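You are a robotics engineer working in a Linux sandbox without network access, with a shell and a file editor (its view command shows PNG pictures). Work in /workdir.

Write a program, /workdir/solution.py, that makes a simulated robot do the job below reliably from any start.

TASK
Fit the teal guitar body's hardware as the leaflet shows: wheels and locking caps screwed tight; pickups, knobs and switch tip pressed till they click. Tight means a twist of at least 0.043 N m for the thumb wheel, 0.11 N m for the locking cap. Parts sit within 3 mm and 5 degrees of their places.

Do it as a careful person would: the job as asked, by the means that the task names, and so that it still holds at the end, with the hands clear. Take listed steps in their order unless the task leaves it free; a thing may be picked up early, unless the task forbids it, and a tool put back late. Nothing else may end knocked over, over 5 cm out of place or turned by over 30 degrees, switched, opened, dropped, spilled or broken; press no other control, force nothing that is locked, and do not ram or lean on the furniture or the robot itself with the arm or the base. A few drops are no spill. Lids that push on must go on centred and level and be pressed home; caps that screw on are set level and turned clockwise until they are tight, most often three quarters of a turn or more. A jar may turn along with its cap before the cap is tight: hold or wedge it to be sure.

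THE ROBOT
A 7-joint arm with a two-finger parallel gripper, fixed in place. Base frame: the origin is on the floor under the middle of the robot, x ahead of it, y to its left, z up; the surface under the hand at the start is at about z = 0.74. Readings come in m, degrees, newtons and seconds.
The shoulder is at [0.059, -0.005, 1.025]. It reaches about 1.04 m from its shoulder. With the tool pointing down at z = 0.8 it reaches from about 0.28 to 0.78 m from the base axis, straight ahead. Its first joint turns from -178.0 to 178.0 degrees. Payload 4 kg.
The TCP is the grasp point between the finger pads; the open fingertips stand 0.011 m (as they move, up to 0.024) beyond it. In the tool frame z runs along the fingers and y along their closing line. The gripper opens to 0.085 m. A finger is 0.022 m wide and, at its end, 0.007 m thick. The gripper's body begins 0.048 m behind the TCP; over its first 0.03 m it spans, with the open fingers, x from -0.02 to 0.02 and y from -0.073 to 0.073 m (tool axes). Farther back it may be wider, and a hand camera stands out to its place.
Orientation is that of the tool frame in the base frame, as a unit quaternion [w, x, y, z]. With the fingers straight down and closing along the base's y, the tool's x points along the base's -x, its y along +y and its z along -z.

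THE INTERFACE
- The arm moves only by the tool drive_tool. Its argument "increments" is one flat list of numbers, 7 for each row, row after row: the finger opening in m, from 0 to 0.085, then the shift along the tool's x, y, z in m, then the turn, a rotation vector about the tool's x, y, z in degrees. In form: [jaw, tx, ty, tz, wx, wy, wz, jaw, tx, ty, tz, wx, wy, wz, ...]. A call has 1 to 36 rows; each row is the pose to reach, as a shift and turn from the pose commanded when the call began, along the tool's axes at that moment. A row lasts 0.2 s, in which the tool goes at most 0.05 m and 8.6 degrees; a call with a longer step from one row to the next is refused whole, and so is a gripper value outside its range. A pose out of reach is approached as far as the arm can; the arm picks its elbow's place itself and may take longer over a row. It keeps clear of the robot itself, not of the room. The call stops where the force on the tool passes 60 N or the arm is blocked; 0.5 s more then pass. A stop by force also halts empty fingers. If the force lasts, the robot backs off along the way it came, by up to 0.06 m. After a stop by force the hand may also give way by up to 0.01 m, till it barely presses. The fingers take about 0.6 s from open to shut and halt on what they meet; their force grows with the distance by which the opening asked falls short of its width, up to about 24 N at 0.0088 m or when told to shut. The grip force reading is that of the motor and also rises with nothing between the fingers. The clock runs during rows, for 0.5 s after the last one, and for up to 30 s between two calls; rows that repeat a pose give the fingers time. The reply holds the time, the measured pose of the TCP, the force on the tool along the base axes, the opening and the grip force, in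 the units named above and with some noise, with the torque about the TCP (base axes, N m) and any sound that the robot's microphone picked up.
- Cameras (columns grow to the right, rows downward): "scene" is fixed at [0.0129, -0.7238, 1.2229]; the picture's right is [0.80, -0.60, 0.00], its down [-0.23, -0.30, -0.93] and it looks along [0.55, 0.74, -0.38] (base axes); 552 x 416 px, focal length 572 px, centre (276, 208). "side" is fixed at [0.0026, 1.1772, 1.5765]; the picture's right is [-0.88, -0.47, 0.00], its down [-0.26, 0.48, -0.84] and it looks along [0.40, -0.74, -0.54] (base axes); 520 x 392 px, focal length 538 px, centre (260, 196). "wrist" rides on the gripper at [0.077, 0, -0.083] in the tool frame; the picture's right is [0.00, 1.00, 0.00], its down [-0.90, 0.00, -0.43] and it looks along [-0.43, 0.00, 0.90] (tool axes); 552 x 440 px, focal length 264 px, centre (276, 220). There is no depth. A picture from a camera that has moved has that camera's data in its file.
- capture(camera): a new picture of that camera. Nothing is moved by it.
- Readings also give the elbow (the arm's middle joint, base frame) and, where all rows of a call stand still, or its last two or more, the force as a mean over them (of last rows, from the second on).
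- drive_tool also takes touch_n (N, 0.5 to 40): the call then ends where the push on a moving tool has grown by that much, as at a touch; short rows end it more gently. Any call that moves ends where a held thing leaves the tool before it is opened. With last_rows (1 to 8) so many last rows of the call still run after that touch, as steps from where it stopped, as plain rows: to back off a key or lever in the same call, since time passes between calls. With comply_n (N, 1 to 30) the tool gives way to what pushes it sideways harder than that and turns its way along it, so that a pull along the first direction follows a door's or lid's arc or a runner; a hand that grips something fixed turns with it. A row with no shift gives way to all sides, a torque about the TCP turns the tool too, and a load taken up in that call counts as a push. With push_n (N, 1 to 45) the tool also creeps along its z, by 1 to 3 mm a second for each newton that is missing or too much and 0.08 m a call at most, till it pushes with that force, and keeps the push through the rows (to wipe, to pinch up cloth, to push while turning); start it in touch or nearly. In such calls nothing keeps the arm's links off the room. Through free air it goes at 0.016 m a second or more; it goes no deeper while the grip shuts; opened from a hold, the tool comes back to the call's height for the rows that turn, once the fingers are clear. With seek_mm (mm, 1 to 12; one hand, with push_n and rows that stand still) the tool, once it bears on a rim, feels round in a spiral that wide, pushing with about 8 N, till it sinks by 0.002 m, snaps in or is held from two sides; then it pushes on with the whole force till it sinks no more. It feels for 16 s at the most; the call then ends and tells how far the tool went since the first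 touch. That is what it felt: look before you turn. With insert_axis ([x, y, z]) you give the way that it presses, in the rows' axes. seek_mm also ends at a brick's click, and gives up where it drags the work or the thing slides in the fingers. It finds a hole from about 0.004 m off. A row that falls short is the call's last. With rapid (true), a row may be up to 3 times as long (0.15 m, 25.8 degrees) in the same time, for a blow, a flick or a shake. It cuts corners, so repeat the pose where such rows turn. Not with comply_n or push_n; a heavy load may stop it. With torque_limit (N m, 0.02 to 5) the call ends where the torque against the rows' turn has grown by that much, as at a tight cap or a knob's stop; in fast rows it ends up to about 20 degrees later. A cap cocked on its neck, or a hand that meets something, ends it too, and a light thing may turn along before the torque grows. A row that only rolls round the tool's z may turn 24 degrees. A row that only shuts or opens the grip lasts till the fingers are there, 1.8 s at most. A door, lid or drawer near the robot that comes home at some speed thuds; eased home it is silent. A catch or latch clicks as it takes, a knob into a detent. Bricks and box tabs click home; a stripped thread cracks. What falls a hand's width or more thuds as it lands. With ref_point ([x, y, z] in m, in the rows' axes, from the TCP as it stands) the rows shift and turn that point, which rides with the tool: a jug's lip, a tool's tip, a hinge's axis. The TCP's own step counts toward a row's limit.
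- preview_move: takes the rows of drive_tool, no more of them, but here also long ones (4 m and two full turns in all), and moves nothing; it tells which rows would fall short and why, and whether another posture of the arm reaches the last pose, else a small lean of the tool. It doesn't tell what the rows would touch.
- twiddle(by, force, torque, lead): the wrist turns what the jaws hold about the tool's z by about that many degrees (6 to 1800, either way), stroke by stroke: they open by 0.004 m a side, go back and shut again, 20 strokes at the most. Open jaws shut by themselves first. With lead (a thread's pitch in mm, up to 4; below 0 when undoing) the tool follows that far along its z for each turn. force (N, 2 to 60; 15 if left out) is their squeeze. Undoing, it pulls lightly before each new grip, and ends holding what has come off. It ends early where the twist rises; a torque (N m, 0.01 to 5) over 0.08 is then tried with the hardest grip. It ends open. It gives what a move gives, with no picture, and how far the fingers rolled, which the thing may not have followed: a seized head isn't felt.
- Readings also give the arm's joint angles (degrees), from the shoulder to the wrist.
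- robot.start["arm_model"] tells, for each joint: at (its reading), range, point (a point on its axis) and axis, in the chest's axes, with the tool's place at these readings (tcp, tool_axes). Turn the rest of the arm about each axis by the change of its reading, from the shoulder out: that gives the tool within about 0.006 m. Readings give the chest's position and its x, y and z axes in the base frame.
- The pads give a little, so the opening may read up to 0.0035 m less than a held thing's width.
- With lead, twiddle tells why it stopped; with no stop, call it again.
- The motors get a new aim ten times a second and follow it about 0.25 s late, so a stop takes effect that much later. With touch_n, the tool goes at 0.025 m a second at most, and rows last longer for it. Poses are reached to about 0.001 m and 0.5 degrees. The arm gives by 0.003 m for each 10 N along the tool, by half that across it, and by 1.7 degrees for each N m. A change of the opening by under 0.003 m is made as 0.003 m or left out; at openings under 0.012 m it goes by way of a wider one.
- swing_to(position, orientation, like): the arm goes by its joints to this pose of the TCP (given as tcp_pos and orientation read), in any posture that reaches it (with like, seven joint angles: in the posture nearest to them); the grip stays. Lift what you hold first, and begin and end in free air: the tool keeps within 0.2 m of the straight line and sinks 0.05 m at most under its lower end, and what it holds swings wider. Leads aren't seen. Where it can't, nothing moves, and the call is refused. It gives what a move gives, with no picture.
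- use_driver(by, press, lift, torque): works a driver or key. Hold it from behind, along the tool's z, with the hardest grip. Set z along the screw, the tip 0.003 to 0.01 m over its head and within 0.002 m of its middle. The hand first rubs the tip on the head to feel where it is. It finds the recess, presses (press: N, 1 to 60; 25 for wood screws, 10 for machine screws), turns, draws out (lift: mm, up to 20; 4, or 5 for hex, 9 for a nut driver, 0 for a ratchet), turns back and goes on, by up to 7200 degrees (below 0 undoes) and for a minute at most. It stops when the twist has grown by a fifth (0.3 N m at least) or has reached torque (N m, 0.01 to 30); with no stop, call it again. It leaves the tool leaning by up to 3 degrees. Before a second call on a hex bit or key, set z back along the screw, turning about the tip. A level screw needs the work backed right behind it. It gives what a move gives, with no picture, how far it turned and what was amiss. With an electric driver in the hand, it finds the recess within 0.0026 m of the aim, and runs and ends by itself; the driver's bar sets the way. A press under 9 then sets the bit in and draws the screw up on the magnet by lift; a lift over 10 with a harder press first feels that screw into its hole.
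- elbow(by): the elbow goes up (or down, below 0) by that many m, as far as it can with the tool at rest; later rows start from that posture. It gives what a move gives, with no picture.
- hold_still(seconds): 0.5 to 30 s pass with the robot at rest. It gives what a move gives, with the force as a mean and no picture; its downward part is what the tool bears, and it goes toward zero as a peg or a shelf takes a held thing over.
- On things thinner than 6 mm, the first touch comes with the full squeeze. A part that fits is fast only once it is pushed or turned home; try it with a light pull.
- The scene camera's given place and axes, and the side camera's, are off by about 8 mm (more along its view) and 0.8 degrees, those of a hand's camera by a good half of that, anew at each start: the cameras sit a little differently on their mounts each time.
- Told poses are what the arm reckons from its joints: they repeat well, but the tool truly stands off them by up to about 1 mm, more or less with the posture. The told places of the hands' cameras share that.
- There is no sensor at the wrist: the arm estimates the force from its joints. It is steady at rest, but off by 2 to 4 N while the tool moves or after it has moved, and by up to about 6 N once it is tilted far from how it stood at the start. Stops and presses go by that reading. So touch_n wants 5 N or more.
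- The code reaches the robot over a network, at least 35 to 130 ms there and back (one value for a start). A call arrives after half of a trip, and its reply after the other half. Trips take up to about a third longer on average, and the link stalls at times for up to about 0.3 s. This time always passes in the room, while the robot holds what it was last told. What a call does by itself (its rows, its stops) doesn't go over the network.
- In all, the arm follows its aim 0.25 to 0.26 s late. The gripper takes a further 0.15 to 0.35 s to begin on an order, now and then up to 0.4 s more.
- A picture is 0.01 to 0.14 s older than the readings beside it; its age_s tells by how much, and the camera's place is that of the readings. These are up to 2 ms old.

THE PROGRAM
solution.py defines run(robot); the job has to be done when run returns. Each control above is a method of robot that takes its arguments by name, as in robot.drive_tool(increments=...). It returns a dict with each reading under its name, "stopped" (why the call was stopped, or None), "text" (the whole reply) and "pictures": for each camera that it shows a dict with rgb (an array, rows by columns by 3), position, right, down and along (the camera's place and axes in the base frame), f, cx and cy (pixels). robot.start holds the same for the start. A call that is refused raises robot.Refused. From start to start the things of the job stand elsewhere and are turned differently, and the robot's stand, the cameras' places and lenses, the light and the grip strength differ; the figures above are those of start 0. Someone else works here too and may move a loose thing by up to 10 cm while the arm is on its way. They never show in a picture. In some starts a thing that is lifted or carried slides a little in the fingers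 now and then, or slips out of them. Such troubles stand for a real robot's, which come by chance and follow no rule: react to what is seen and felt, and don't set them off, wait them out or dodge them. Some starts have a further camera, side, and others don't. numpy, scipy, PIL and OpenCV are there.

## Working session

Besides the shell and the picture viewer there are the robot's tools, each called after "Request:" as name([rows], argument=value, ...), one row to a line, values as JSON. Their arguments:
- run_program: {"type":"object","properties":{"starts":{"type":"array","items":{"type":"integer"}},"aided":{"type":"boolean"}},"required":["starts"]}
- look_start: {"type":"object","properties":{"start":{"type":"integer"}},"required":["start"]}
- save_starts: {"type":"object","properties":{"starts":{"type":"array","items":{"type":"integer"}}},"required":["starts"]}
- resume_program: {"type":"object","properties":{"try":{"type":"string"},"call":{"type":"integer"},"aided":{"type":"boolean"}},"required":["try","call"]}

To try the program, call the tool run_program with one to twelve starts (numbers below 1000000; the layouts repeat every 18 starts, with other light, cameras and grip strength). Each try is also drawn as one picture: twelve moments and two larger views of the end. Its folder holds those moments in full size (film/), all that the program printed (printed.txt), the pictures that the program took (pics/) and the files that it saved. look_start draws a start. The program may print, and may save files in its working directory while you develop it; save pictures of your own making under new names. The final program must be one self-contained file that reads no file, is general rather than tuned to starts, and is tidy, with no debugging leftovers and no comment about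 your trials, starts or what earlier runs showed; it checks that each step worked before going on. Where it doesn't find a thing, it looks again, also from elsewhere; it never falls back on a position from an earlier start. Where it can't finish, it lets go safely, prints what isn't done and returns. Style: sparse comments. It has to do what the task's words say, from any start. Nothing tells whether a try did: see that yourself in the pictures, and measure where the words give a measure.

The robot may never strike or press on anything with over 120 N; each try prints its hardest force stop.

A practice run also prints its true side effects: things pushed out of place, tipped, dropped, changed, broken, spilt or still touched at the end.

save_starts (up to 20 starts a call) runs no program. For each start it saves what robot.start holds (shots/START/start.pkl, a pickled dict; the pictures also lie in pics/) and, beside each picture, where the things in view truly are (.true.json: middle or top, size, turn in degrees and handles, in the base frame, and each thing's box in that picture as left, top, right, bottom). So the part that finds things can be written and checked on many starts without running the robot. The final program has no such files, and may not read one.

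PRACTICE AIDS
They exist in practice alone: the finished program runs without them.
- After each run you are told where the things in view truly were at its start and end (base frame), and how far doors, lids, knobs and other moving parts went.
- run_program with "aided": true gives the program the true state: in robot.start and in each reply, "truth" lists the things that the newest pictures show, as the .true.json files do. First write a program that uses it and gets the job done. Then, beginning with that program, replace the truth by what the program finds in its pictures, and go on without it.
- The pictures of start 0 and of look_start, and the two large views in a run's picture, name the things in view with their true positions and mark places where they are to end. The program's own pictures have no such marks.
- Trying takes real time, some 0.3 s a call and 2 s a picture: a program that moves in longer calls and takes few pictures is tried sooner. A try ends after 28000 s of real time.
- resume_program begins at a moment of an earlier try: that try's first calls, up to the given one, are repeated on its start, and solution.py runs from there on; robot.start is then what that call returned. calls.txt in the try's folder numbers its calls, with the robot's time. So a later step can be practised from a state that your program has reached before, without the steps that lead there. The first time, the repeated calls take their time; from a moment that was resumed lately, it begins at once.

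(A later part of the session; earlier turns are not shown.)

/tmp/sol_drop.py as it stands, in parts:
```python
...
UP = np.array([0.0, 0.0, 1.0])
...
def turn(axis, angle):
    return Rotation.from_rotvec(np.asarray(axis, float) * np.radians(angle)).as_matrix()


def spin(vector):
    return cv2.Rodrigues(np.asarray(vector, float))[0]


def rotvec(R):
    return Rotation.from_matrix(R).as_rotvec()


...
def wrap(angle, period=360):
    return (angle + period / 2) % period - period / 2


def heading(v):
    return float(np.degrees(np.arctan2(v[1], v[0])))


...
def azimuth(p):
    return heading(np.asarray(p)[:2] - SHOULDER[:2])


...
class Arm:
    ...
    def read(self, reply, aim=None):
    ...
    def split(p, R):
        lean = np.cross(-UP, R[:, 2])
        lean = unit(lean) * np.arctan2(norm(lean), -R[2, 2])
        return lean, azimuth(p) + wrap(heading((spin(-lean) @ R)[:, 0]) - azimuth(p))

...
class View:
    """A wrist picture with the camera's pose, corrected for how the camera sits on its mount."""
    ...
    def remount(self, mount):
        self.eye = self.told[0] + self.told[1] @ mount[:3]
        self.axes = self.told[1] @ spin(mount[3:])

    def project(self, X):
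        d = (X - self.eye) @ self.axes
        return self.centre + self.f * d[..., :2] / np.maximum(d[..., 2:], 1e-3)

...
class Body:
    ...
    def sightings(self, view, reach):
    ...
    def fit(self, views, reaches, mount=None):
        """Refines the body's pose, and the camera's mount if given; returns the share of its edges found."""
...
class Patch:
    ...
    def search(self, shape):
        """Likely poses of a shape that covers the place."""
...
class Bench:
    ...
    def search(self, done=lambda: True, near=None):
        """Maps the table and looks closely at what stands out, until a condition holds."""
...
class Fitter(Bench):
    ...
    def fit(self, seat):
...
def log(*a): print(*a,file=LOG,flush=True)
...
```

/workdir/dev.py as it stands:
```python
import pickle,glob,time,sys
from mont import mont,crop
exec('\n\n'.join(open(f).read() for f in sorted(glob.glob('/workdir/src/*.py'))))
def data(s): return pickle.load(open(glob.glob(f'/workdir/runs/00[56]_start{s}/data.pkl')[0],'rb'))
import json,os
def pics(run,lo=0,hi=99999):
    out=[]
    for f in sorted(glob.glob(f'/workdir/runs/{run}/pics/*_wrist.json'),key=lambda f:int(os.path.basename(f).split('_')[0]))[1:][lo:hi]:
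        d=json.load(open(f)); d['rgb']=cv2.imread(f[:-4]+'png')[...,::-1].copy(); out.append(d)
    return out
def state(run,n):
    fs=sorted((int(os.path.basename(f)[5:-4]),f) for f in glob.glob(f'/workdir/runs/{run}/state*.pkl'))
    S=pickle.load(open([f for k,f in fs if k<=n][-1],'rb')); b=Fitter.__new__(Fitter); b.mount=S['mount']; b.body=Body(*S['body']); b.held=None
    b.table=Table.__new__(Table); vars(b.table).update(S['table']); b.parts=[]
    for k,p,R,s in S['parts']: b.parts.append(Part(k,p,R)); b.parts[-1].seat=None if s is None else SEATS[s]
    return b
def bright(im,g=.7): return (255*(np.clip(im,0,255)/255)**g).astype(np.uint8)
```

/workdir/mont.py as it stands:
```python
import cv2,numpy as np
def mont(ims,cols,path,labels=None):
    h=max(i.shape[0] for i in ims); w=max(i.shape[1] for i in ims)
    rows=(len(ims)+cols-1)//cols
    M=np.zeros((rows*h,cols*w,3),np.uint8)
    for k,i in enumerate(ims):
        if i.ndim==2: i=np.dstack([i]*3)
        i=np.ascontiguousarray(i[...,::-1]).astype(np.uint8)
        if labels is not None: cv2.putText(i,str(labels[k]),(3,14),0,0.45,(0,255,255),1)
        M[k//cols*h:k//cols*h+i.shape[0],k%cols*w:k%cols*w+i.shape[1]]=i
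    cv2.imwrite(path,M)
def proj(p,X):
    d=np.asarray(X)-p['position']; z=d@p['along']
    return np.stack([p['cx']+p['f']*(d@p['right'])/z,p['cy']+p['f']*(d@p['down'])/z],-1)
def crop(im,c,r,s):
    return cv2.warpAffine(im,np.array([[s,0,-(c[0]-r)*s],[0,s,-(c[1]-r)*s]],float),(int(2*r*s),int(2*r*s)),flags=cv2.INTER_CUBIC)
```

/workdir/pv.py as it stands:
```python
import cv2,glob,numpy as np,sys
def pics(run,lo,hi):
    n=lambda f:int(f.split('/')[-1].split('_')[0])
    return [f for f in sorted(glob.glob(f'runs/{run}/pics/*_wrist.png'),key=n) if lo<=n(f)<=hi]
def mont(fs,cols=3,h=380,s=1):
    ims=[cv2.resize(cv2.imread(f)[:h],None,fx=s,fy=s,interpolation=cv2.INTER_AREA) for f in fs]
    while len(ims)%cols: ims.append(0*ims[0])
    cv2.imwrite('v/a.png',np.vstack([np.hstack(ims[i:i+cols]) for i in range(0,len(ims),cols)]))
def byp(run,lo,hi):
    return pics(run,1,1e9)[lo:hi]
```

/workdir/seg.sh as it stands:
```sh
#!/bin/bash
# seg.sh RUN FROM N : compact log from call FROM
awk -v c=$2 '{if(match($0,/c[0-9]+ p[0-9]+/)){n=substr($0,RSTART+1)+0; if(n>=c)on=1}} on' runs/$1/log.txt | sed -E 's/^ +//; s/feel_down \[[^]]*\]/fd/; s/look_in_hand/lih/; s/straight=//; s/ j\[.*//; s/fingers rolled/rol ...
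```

```bash
cd /workdir && python3 - <<'E'
import re,glob,numpy as np
for run in sorted(glob.glob('runs/01[4-9]_start*')+glob.glob('runs/020_start*')):
    try: L=open(run+'/log.txt').read().split('\n')
    except: continue
    B=None; last=None
    for i,l in enumerate(L):
        m=re.search(r"map_table  -> None \(None, '(\[[^]]*\])'",l)
        if m: B=np.array(eval(m.group(1)))
        m=re.search(r'c(\d+) .*pick <([a-z ]+) (\[[^]]*\])',l)
        if m: last=(m.group(2),np.array(eval(m.group(3))),m.group(1))
        if '! drive_tool' in l and 'left the tool' in l:
            p=np.array(eval(re.search(r'(\[[^]]*\])',l).group(1))); d=(p-B)*1e3
            ctx=[x for x in L[max(i-4,0):i] if 'set_on' in x or 'put_down' in x]
            print(run[5:],last[0],'c'+last[2],re.search(r'row \d+',l).group(0),'moved',int(1e3*np.linalg.norm((p-last[1])[:2])),'body~',[int(-d[1]),int(d[0])],(ctx[-1].split()[2] if ctx else '?'))
E
```

```text
014_start38 locking cap c448 row 1 moved 163 body~ [518, -53] put_down
014_start40 locking cap c424 row 27 moved 374 body~ [-27, 54] set_on
014_start46 switch tip c960 row 12 moved 12 body~ [413, -128] put_down
014_start46 switch tip c1267 row 22 moved 17 body~ [428, -140] put_down
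014_start49 saddle bridge c407 row 5 moved 5 body~ [-311, 23] put_down
014_start52 switch tip c920 row 11 moved 61 body~ [384, -70] put_down
015_start85 stop tailpiece c508 row 9 moved 8 body~ [497, -82] put_down
017_start56 black pickup c545 row 11 moved 119 body~ [-169, -43] set_on
017_start62 cream pickup c519 row 10 moved 132 body~ [365, -18] set_on
017_start64 locking cap c466 row 12 moved 152 body~ [284, -69] set_on
017_start68 thumb wheel c332 row 9 moved 99 body~ [-338, 7] set_on
018_start74 saddle bridge c386 row 17 moved 217 body~ [-75, -9] set_on
018_start74 black pickup c562 row 7 moved 77 body~ [-276, 126] put_down
018_start74 switch tip c836 row 10 moved 98 body~ [447, -33] put_down
018_start88 switch tip c684 row 22 moved 114 body~ [432, -38] put_down
018_start89 black pickup c458 row 18 moved 688 body~ [315, -38] put_down
018_start89 cream pickup c512 row 5 moved 23 body~ [308, 38] set_on
019_start1803 black pickup c581 row 6 moved 45 body~ [-422, -76] set_on
019_start1804 thumb wheel c837 row 4 moved 13 body~ [-262, 159] set_on
019_start1804 thumb wheel c903 row 1 moved 309 body~ [-47, -37] set_on
019_start1804 switch tip c1607 row 11 moved 134 body~ [226, 48] set_on
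019_start900007 switch tip c745 row 23 moved 82 body~ [418, -46] put_down
020_start202 saddle bridge c515 row 8 moved 81 body~ [-193, -57] set_on
020_start202 cream pickup c1115 row 4 moved 9 body~ [65, 174] set_on
020_start203 thumb wheel c522 row 7 moved 70 body~ [-120, -33] put_down
020_start203 thumb wheel c892 row 8 moved 7 body~ [-58, -32] put_down
020_start203 thumb wheel c926 row 9 moved 96 body~ [1, 47] put_down
020_start203 thumb wheel c961 row 13 moved 60 body~ [20, 70] put_down
020_start204 thumb wheel c258 row 8 moved 72 body~ [-242, -68] set_on
020_start204 stop tailpiece c698 row 17 moved 211 body~ [-306, 9] put_down
020_start205 cream pickup c648 row 20 moved 278 body~ [132, 23] set_on
020_start205 switch tip c1407 row 12 moved 38 body~ [372, -48] put_down
020_start207 thumb wheel c248 row 4 moved 13 body~ [-338, 124] set_on
020_start207 saddle bridge c434 row 11 moved 147 body~ [-305, 21] set_on
020_start207 stop tailpiece c496 row 7 moved 69 body~ [241, -104] set_on
```

```bash
cd /workdir && ./seg.sh 020_start208 483 30; echo ....; ./seg.sh 020_start208 863 16;  echo ....; ./seg.sh 020_start208 6346 30
```

```text
c483 p159 fit [thumb wheel -48,37]
c487 p160 fd 0.0040 7 -> -0.0010 
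c483 p159 pick <thumb wheel [0.618,0.263,0.753] T0 s0.72> G(True tilt0 yaw30 jaw0.035 off[0,0,21.5]) -> True w0.0208
c489 p160 set_on [thumb wheel -48,37]
c489 p160 lih  -> (V 0.0000 0.9329) 
DROP thumb wheel [0.626 0.093 0.824] 11 22
TRUTH thumb wheel [0.625,0.111,0.786] T 0 body [-180,32,4]
c495 p161 look_at [0.6263,0.0929,0.7889] -> (<thumb wheel [0.6251,0.1096,0.7858] T0 s0.66>) 
c507 p165 pick <thumb wheel [0.6251,0.1096,0.7858] T0 s0.66> G(True tilt0 yaw14 jaw0.035 off[0,0,21.5]) -> True w0.0198
c513 p166 set_on [thumb wheel -48,37]
c513 p166 lih  -> (V 0.0003 0.9354) 
DROP thumb wheel [0.627 0.072 0.84 ] 3 12
TRUTH thumb wheel [0.627,0.087,0.786] T 0 body [-156,33,4]
c518 p167 look_at [0.6271,0.0721,0.7889] -> (<thumb wheel [0.6275,0.0857,0.7863] T0 s0.57>) 
c542 p175 pick <thumb wheel [0.6275,0.0857,0.7863] T0 s0.57> G(True tilt0 yaw7 jaw0.035 off[0,0,21.5]) -> True w0.0205
c548 p176 set_on [thumb wheel -48,37]
c548 p176 lih  -> (V 0.0005 0.9163) 
c551 p177 lih  -> (V 0.0004 0.9385) 
c554 p178 fd -> 0.0033 tool xy [-0.2 -0.3] h 5.0 F[-3,0.5,6.4]
c556 p178 screw [thumb wheel -48,37] 0.0047
! twiddle  [0.6316,-0.0211,0.8127] 0.0307 [0.4,2.8,0.1] ['rolled: 910.0']
! twiddle  [0.6321,-0.0213,0.8137] 0.0304 [0.3,0.8,-0.5] ['rolled: 144.0','TIGHT']
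! twiddle  [0.6323,-0.0209,0.8138] 0.0317 [-0.3,-0.9,-1.3] ['rolled: 2.0','TIGHT']
TRUTH thumb wheel [0.632,-0.02,0.788] T 0 body [-50,36,6]
c564 p178 height_on [thumb wheel -48,37] -> None (0.4971 [-0.5,-0.2,-0.5] 2.3149)
c578 p182 look_at [0.6325,-0.0209,0.7893] -> () 
c590 p186 pick <thumb wheel [0.7804,0.0694,0.7437] T0 s0.67> G(False tilt20 yaw4 jaw0.035 off[-8.3,0,21.7]) -> True w0.0198
c596 p187 put_down 
c597 p187 fd -> 0.0046 
TRUTH thumb wheel [0.671,0.209,0.753] T 0 body [-278,78,-30]
....
c863 p238 fit [thumb wheel -48,-37]
c865 p238 search _
c865 p238 MAP '[0.5968,-0.0694,0.7831]',[3.3,-7.5,-5.8,-5.6,3.2,-2.6])
c922 p256 look_at [0.576,-0.2465,0.787] -> () 
  (6 empty)
c1006 p284 MAP '[0.5968,-0.0694,0.7831]',[3.3,-7.5,-5.8,-5.6,3.2,-2.6])
c1063 p302 look_at [0.6015,-0.1655,0.787] -> () 
  (8 empty)
c1159 p334 MAP '[0.5968,-0.0694,0.7831]',[3.3,-7.5,-5.8,-5.6,3.2,-2.6])
c1216 p352 look_at [0.6165,-0.059,0.787] -> () 
  (14 empty)
c1384 p408 MAP '[0.5968,-0.0694,0.7831]',[3.3,-7.5,-5.8,-5.6,3.2,-2.6])
c1441 p426 look_at [0.492,0.367,0.751] 0.0500 -> () 
  (48 empty)
c2017 p618 look_at [0.63,-0.0215,0.787] 0.0500 -> (<thumb wheel [0.6332,-0.0219,0.7965] T0 s0.55>) 
c2041 p626 pick <thumb wheel [0.6332,-0.0219,0.7965] T0 s0.55> G(True tilt0 yaw57 jaw0.035 off[0,0,21.5]) -> True w0.0205
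....
c6346 p2000 fit [cream pickup 92,0]
c6348 p2000 pick <cream pickup [0.6584,-0.3424,0.7654] T0 s0.60> G(True tilt0 yaw1 jaw0.05 off[0,0,31.1]) -> True w0.0355
c6354 p2001 set_on [cream pickup 92,0]
c6354 p2001 lih  -> (V -0.0006 0.7540) 
DROP cream pickup [ 0.632 -0.27   0.836] 4 14
TRUTH guitar pickup [0.648,-0.312,0.764] T 0 body [243,51,-18]
c6360 p2002 look_at [0.6326,-0.2697,0.789] -> () 
c6372 p2006 search _ [0.6326,-0.2697,0.789]
c6372 p2006 MAP '[0.5958,-0.0692,0.782]',[3.3,-7.5,-5.8,-5.6,3.2,-2.6])
c6429 p2024 look_at [0.684,-0.2975,0.751] -> (<cream pickup [0.6483,-0.3135,0.7655] T0 s0.65>) 
c6441 p2028 pick <cream pickup [0.6483,-0.3135,0.7655] T0 s0.65> G(True tilt0 yaw0 jaw0.044 off[0,0,31.1]) -> True w0.0355
c6447 p2029 set_on [cream pickup 92,0]
c6447 p2029 lih  -> (V 0.0001 0.7326) 
c6450 p2030 lih  -> (V -0.0002 0.7178) 
c6453 p2031 fd -> 0.0037 tool xy [-0.1 -0.1] h -15.3 F[-3.1,2.1,0.5]
! drive_tool 26 [0.5965,-0.1615,0.8116] 0.0355 [-12.2,4.6,23.8] ['heard: snap']
TRUTH guitar pickup [0.596,-0.16,0.78] T 0 body [91,-1,-2]
body False 0.37 [0. 0. 0.]
c6469 p2035 search 
c6469 p2035 MAP '[0.5962,-0.0693,0.782]',[3.3,-7.5,-5.8,-5.6,3.2,-2.6])
c6457 p2031 height_on [cream pickup 92,0] -> None (0.7178 [-0.6,-0.3,28.8] 0.2449)
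c6526 p2053 look_at [0.5967,-0.1613,0.7801] -> () 
c6550 p2061 search _ [0.5967,-0.1613,0.7801]
c6550 p2061 MAP '[0.5962,-0.0693,0.782]',[3.3,-7.5,-5.8,-5.6,3.2,-2.6])
c6607 p2079 look_at [0.636,-0.1445,0.787] -> () 
  (6 empty)
c6703 p2111 MAP '[0.5962,-0.0693,0.782]',[3.3,-7.5,-5.8,-5.6,3.2,-2.6])
c6760 p2129 look_at [0.5745,-0.245,0.787] -> () 
  (8 empty)
c6868 p2165 MAP '[0.5962,-0.0693,0.782]',[3.3,-7.5,-5.8,-5.6,3.2,-2.6])
```

```bash
cd /workdir && grep -E "body (True|False)" runs/020_start208/log.txt | awk '{print $2,$3}' | tr '\n' ';' | cut -c1-700; echo; python3 -c "
from pv import *
mont(byp('020_start208',178,181)+byp('020_start208',2031,2034))"; python3 - <<'E'
import re,glob,numpy as np,collections
S=collections.defaultdict(list)
for run in sorted(glob.glob('runs/01[789]_start*')+glob.glob('runs/020_start*')):
    for k,r,e in re.findall(r'height_on \[([a-z ]+) [^]]*\] -> (\S+) \((\S+)',open(run+'/log.txt').read()): S[k].append((float(e),run[-4:],r=='None'))
for k,v in S.items(): v.sort(); print(k,len(v),'median',v[len(v)//2][0],[(round(a,2),b+'N'*c) for a,b,c in v[:7]])
E
```

```text
True 0.92;True 0.57;True 0.47;True 0.9;True 0.58;False 0.37;True 0.41;False 0.36;True 0.77;True 0.48;True 0.46;True 0.5;True 0.85;True 0.51;

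thumb wheel 104 median 0.8561 [(0.5, 't208N'), (0.52, 't208'), (0.52, 't208'), (0.52, 't208'), (0.52, 't208'), (0.52, 't208'), (0.53, 't208')]
saddle bridge 38 median 0.8075 [(0.63, 'rt77'), (0.66, 'rt72'), (0.68, 'rt64'), (0.69, 'rt83'), (0.7, '0005'), (0.73, 't206'), (0.74, '0016')]
stop tailpiece 55 median 0.6518 [(0.39, 't207N'), (0.4, 't204N'), (0.4, 't207N'), (0.41, 't207N'), (0.41, 't207N'), (0.41, 't207N'), (0.42, 't207N')]
locking cap 81 median 0.8067 [(0.52, 't208'), (0.56, 't208'), (0.59, '0005'), (0.61, '0005'), (0.63, 'rt83'), (0.63, 'rt77'), (0.65, 'rt77')]
black pickup 41 median 0.6993 [(0.5, 't208'), (0.56, '1804'), (0.58, 'rt77'), (0.59, '0005'), (0.61, 't205'), (0.62, 'rt61'), (0.62, 'rt63')]
cream pickup 47 median 0.6715 [(0.39, 't208N'), (0.4, 't208N'), (0.44, 't208N'), (0.46, 't208'), (0.5, 'rt64'), (0.54, '0005'), (0.56, 'rt81')]
volume knob 85 median 0.7598 [(0.61, 'rt83'), (0.61, 'rt77'), (0.64, 'rt72'), (0.66, 't208'), (0.66, 'rt64'), (0.67, 't203'), (0.67, 'rt64')]
tone knob 85 median 0.8035 [(0.55, 't208'), (0.62, 't208'), (0.62, 'rt83'), (0.63, '1804'), (0.63, 'rt72'), (0.64, 'rt83'), (0.66, 'rt72')]
switch tip 40 median 0.689 [(0.55, 'rt66'), (0.57, '0007'), (0.57, 'rt89'), (0.58, '1810'), (0.59, 't208'), (0.6, 't206'), (0.62, 'rt56')]
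```

View /workdir/v/a.png

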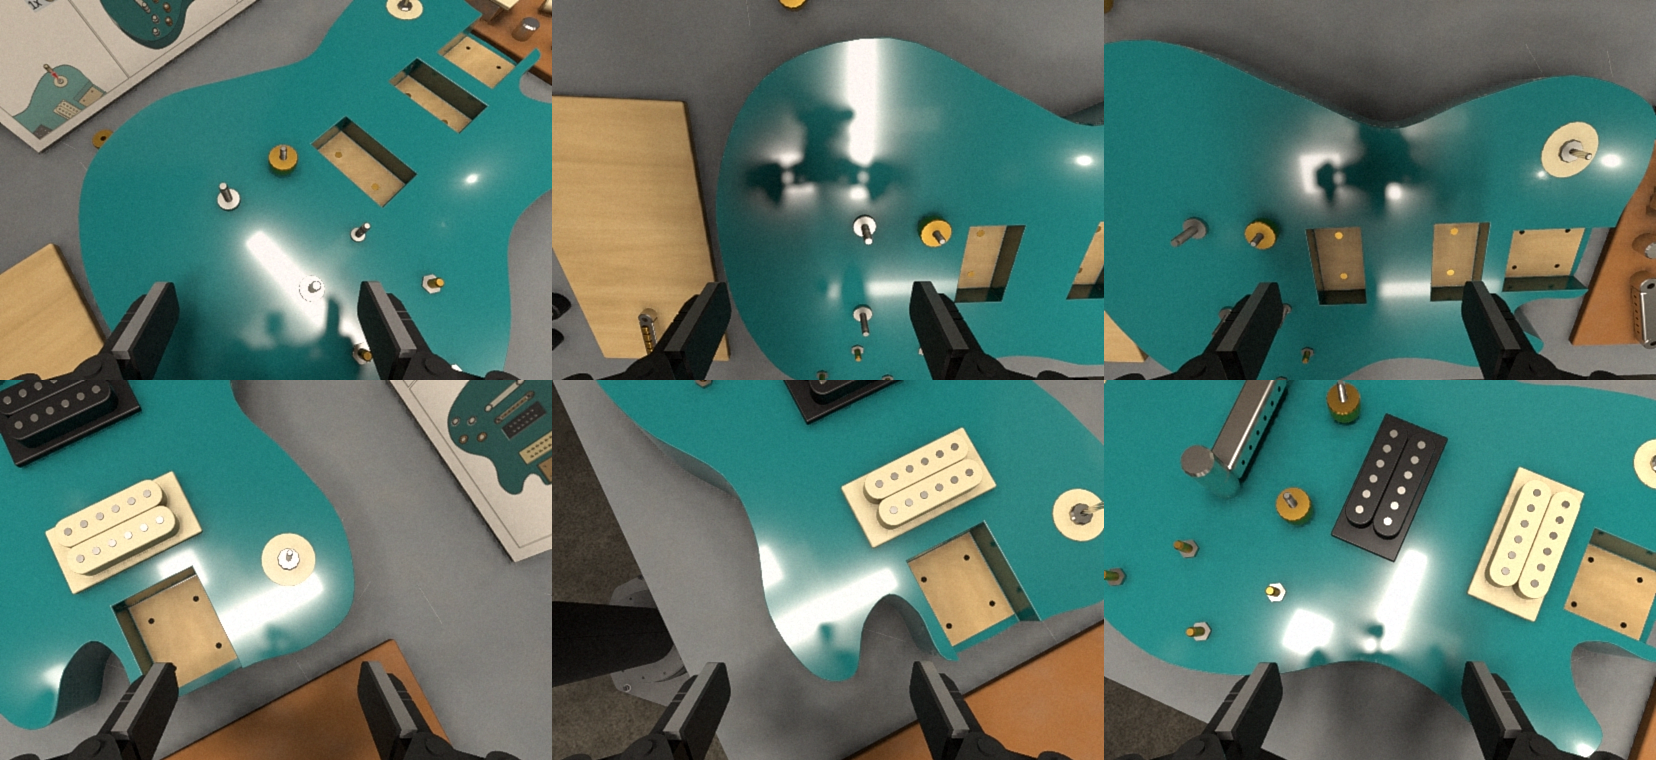

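```bash
cd /workdir && head -4 runs/020_start208/log.txt | cut -c1-150; cat > t45.py <<'E'
from dev import *
import re
from scipy.optimize import least_squares
def study(run):
    F=state(run,110); L=open(f'runs/{run}/log.txt').read()
    P=pics(run,18,25); P=[q for q in P if q['position'][2]<1.1]; n=len(P)
    for lo in re.findall(r' p(\d+) height_on',L)[:3]: P+=pics(run,int(lo),int(lo)+4)
    vs=[View(q,F.mount) for q in P]; B=Body(F.body.p,F.body.R)
    def resid(x,vs,seen,k1=0):
        out=[]
        for v,(Q,e,nn,_) in zip(vs,seen):
            v.remount(F.mount+x[4:10]); R=spin(x[3]*UP)@B.R; d=(Q@R.T+B.p+x[:3]-v.eye)@v.axes; u=d[:,:2]/d[:,2:]
            u=u*(1+x[10]+x[11]*(u**2).sum(1,keepdims=True)); out.append(((v.centre+v.f*u-e)*nn).sum(1))
        return out
    seen=[B.sightings(v,3) for v in vs]
    for name,use,free in (('cal',n,10),('all',len(vs),10),('all+f',len(vs),11),('all+f+k',len(vs),12)):
        pad=lambda x:np.r_[x,np.zeros(12-len(x))]
        x=least_squares(lambda x:np.concatenate(resid(pad(x),vs[:use],seen[:use])),np.zeros(free),loss='cauchy',f_scale=.5,x_scale=1e-3).x
        r=resid(pad(x),vs,seen); print(run,name,(x*1e3).round(1),' '.join(f'{np.median(np.abs(a)):.1f}' for a in r))
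for r in sys.argv[1:]: study(r)
E
export OMP_NUM_THREADS=1 OPENBLAS_NUM_THREADS=1; python3 t45.py 020_start208 018_start77
```

```text
c0 p0 search _
    c0 p0 rise  -> None 
      body True 0.92 [ 0.6 -1.5 -0.1]
  c0 p0 map_table  -> None (None, '[0.5952, -0.0693, 0.7819]', [3.3, -7.5, -5.8, -5.6, 3.2, -2.6])
020_start208 cal [-0.  -0.  -0.4  0.1 -0.  -0.2  0.3 -0.1  0.  -0.2] 0.1 0.2 0.2 0.3 0.2 0.5 0.2 1.8 1.4 0.4 1.2 2.0 1.4 0.5 1.2 1.8 1.1 0.5 0.9
020_start208 all [  0.3  -0.5   0.4 -10.3   2.    0.4  -0.4   1.4  -6.7   9. ] 0.6 0.4 0.3 0.6 0.2 0.6 0.3 0.4 0.5 0.2 1.1 0.4 0.4 0.4 1.2 0.5 0.5 0.3 1.1
020_start208 all+f [  0.3  -0.5   0.5 -10.5   2.    0.4   0.6   1.5  -6.7   9.1  -4.9] 0.5 0.4 0.4 0.6 0.3 0.6 0.3 0.4 0.5 0.2 1.1 0.4 0.4 0.3 1.2 0.5 0.5 0.3 1.0
020_start208 all+f+k [  0.3  -0.5   0.5 -10.5   2.1   0.4   0.5   1.6  -6.7   9.1  -4.9   0.3] 0.5 0.4 0.4 0.6 0.3 0.6 0.3 0.4 0.5 0.2 1.1 0.4 0.4 0.3 1.2 0.5 0.5 0.3 1.0
018_start77 cal [ 0.  -0.   0.  -0.  -0.  -0.1 -0.1 -0.2  0.   0. ] 0.1 0.3 0.2 0.3 0.2 0.4 0.1 0.4 1.0 0.4 1.0 1.5 0.6 0.3 0.9 1.4 1.1 0.9 0.6
018_start77 all [-0.  -0.1  0.3 -7.2  1.1  0.2 -0.1  0.1 -4.3  6. ] 0.2 0.5 0.2 0.3 0.2 0.5 0.2 0.2 0.3 0.2 0.5 0.5 0.3 0.2 0.4 0.6 0.5 0.3 0.3
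018_start77 all+f [-0.  -0.1  0.3 -7.1  1.1  0.1  0.5  0.1 -4.2  6.  -3. ] 0.2 0.5 0.2 0.2 0.2 0.5 0.2 0.2 0.3 0.2 0.5 0.5 0.3 0.3 0.4 0.6 0.6 0.3 0.3
018_start77 all+f+k [-0.  -0.1  0.4 -7.   1.1  0.2  0.3  0.3 -4.2  5.9 -3.1  1.8] 0.2 0.5 0.2 0.2 0.2 0.4 0.2 0.2 0.3 0.2 0.5 0.5 0.3 0.3 0.4 0.5 0.5 0.3 0.3
```

```bash
cd /workdir && cat > t46.py <<'E'
from dev import *
import re
from scipy.optimize import least_squares
def study(run):
    F=state(run,110); L=open(f'runs/{run}/log.txt').read()
    G=[[q for q in pics(run,18,25) if q['position'][2]<1.1]]
    G+=[pics(run,int(lo),int(lo)+4) for lo in re.findall(r' p(\d+) height_on',L)[:2]]
    for P in G:
        vs=[View(q,F.mount) for q in P]; B=Body(F.body.p,F.body.R); sh=B.fit(vs,(5,3,2))
        print(run,'share',round(sh,2),((B.p-F.body.p)*1e3).round(1),round(1e3*rotvec(B.R@F.body.R.T)[2],1))
        for v,q in zip(vs,P):
            Q,e,nn,_=B.sightings(v,3.5); X=Q@B.R.T+B.p
            def res(x):
                v.remount(F.mount+np.r_[0,0,x]); return ((v.project(X)-e)*nn).sum(1)
            r0=res(np.zeros(4)); s=least_squares(res,np.zeros(4),loss='cauchy',f_scale=.5,x_scale=1e-3)
            T=v.told[1]@turn([0,1,0],25.5)
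            print('   yaw',round(wrap(heading(v.told[1][:,0])+90-azimuth(v.eye))),'eye',v.eye.round(2),'age',q['age_s'],len(Q),f'{np.median(np.abs(r0)):.2f}->{np.median(np.abs(s.fun)):.2f}',(s.x*1e3).round(1))
for r in sys.argv[1:]: study(r)
E
export OMP_NUM_THREADS=1 OPENBLAS_NUM_THREADS=1; python3 t46.py 020_start208 018_start77
```

```text
020_start208 share 0.92 [ 0. -0. -0.] -0.0
   yaw -106 eye [ 0.53 -0.14  1.05] age 0.035 276 0.12->0.15 [ 0.1 -0.7 -0.1  0.3]
   yaw -87 eye [ 0.57 -0.1   1.02] age 0.035 240 0.25->0.20 [ 0.6  1.5 -0.1 -0.5]
   yaw -34 eye [ 0.63 -0.13  1.05] age 0.025 252 0.16->0.20 [-0.1 -0.  -0.  -0.7]
   yaw 0 eye [ 0.66 -0.08  0.95] age 0.028 177 0.32->0.27 [0.1 0.7 0.  0.5]
   yaw 35 eye [ 0.65 -0.02  1.05] age 0.031 276 0.19->0.18 [ 0.2 -0.2  0.2 -0.7]
   yaw 86 eye [ 0.58 -0.04  1.02] age 0.035 159 0.44->0.17 [-0.9 -0.5 -1.3 -3.3]
   yaw 106 eye [0.55 0.02 1.05] age 0.025 272 0.16->0.23 [-0.5  0.7  0.   1. ]
020_start208 share 0.6 [0.7 0.1 1.1] 0.6
   yaw -48 eye [0.56 0.05 0.96] age 0.031 237 0.51->0.34 [-0.4 -0.7  0.9  1.3]
   yaw -6 eye [0.72 0.05 0.95] age 0.021 90 1.06->0.39 [ 0.3 -7.6 -2.6 -1.1]
   yaw 7 eye [ 0.72 -0.1   0.95] age 0.035 156 0.43->0.15 [-1.   1.5 -1.7 -1.5]
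   yaw 49 eye [ 0.56 -0.1   0.96] age 0.045 134 2.16->0.28 [-2.1  4.7  1.   0.8]
020_start208 share 0.63 [ 1.  -0.1  1.1] 0.1
   yaw -48 eye [0.56 0.05 0.96] age 0.041 238 0.51->0.34 [-0.1  0.2  0.6  1.8]
   yaw -6 eye [0.72 0.05 0.95] age 0.021 103 0.88->0.36 [ 0.6 -6.  -0.5 -2.3]
   yaw 7 eye [ 0.72 -0.11  0.95] age 0.044 161 0.50->0.17 [-1.1  2.  -2.1 -1.3]
   yaw 49 eye [ 0.56 -0.1   0.96] age 0.024 124 2.54->0.35 [-2.   6.   2.2  2. ]
018_start77 share 0.95 [ 0. -0. -0.] -0.0
   yaw -103 eye [ 0.42 -0.04  1.05] age 0.045 246 0.14->0.15 [ 0.  -0.3 -0.6  0.3]
   yaw -86 eye [0.45 0.01 1.02] age 0.043 250 0.26->0.16 [0.6 0.7 0.  0.8]
   yaw -33 eye [ 0.51 -0.01  1.05] age 0.037 258 0.18->0.19 [-0.2 -0.2  0.3 -0.9]
   yaw 0 eye [0.53 0.04 0.95] age 0.046 170 0.27->0.26 [ 0.1 -0.   0.2 -0. ]
   yaw 33 eye [0.5  0.09 1.05] age 0.032 279 0.15->0.14 [ 0.1 -0.1  0.1 -0.2]
   yaw 86 eye [0.44 0.06 1.02] age 0.016 172 0.45->0.20 [-0.6 -1.  -1.3 -0.5]
   yaw 103 eye [0.4  0.1  1.05] age 0.025 280 0.12->0.19 [-0.   0.8  0.5  0.6]
018_start77 share 0.85 [0.5 0.3 0.5] -4.2
   yaw -28 eye [ 0.45 -0.01  0.96] age 0.018 172 0.42->0.22 [-0.6  0.5 -1.6  3.3]
   yaw -9 eye [0.57 0.17 0.95] age 0.026 110 0.52->0.21 [-0.1 -0.4 -1.5  2.7]
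   yaw 8 eye [0.6  0.02 0.96] age 0.045 127 0.41->0.22 [-0.5  1.5 -1.9  2.4]
   yaw 28 eye [0.42 0.15 0.96] age 0.039 86 0.59->0.29 [-0.2 -0.6  1.5  5.3]
018_start77 share 0.82 [0.3 0.4 0.3] -2.7
   yaw -94 eye [0.34 0.14 0.96] age 0.025 75 0.73->0.26 [ 0.5 -0.1  1.9  3.3]
   yaw -9 eye [0.49 0.18 0.96] age 0.017 106 0.56->0.22 [ 0.2 -1.9 -1.5  1.8]
   yaw 9 eye [0.53 0.03 0.95] age 0.037 181 0.36->0.27 [-0.3  1.1 -1.4  1.6]
   yaw 94 eye [ 0.37 -0.01  0.96] age 0.029 81 0.74->0.19 [-0.5  1.   1.1  5.8]
```

```bash
cd /workdir && for x in "204 570 5" "204 690 9" "205 585 4" "210 780 5" "205 1407 22"; do set -- $x; echo "== $1"; ./seg.sh 020_start$1 $2 $3 | grep -v lih; done
```

```text
== 204
c570 p168 fit [saddle bridge -48,0]
c570 p168 pick <saddle bridge [0.5678,0.394,0.7464] T0 s0.85> G(True tilt0 yaw13 jaw0.026 off[0,0,19.9]) -> True w0.014
c576 p169 set_on [saddle bridge -48,0]
DROP saddle bridge [0.476 0.03  0.84 ] 25 27
== 204
c698 p203 pick <stop tailpiece [0.4781,0.0781,0.8008] T10 s0.79> G(False tilt10 yaw-3 jaw0.032 off[0,-0,21.4]) -> True w0.0179
c704 p204 put_down 
! drive_tool  [0.4828,0.2896,0.8067] 0.0 [0.8,-0.2,-0.1] ['stopped in row 17: the held thing left the tool; the commanded pose is now ']
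put_down RAISED Trouble stopped in row 17: the held thing left the tool 
fetch RAISED Trouble stopped in row 17: the held thing left the tool 
TRUTH stop tailpiece [0.483,0.287,0.755] T 0 body [-305,-6,-27]
c707 p204 look_at [0.4829,0.2896,0.756] -> (<stop tailpiece [0.4829,0.2865,0.7548] T0 s0.79>) 
c719 p208 pick <stop tailpiece [0.4829,0.2865,0.7548] T0 s0.79> G(True tilt0 yaw20 jaw0.032 off[0,0,20.7]) -> True w0.0179
c725 p209 set_on [stop tailpiece -96,0]
== 205
c594 p176 fit [black pickup 0,0]
c594 p176 pick <black pickup [0.5651,0.4848,0.7568] T0 s0.69> G(True tilt0 yaw38 jaw0.05 off[0,0,31.1]) -> True w0.0357
c600 p177 set_on [black pickup 0,0]
== 210
c787 p227 look_at [0.6735,-0.1955,0.751] -> (<locking cap [0.6728,-0.1947,0.7471] T0 s0.73>) 
fetch RAISED Unfinished the locking cap cannot be gripped 
fit RAISED Unfinished the locking cap cannot be gripped 
FAILED the locking cap cannot be gripped
c800 p231 fit [black pickup 0,0]
== 205
c1407 p397 fit [switch tip 154,84]
c1407 p397 pick <switch tip [0.4848,-0.2838,0.7557] T89 s0.73> G(False tilt36 yaw174 jaw0.026 off[-0.8,-0,25.9]) -> True w0.0122
c1414 p398 put_down 
! drive_tool  [0.465,-0.3167,0.8191] 0.0 [0,-0.8,-0.5] ['stopped in row 12: the held thing left the tool; the commanded pose is now ']
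put_down RAISED Trouble stopped in row 12: the held thing left the tool 
fetch RAISED Trouble stopped in row 12: the held thing left the tool 
TRUTH switch tip [0.466,-0.322,0.757] T 180 body [377,-54,-24]
c1417 p398 look_at [0.4817,-0.3155,0.756] -> (<switch tip [0.4672,-0.3205,0.7578] T179 s0.60>) 
c1441 p406 pick <switch tip [0.4672,-0.3205,0.7578] T179 s0.60> G(False tilt36 yaw-179 jaw0.026 off[-0.6,-0,22.5]) -> True w0.0118
c1447 p407 put_down 
DROP switch tip [ 0.439 -0.401  0.787] 31 34
! drive_tool  [0.4391,-0.4013,0.7872] 0.0217 [0,-1,-1.4] ['heard: thud']
TRUTH switch tip [0.123,-0.589,0.006] T 88 body [638,-401,-775]
c1453 p407 look_at [0.4558,-0.3954,0.747] -> () 
c1465 p411 search _ [0.4558,-0.3954,0.747]
c1465 p411 MAP '[0.513,0.0563,0.781]',[-2.1,-3.9,4.6,-3.2,5.7,-4.1])
c1522 p429 look_at [0.4005,-0.1985,0.751] -> () 
  (6 empty)
c1594 p453 MAP '[0.513,0.0563,0.781]',[-2.1,-3.9,4.6,-3.2,5.7,-4.1])
c1651 p471 look_at [0.48,-0.344,0.751] -> () 
  (8 empty)
c1747 p503 MAP '[0.513,0.0563,0.781]',[-2.1,-3.9,4.6,-3.2,5.7,-4.1])
```

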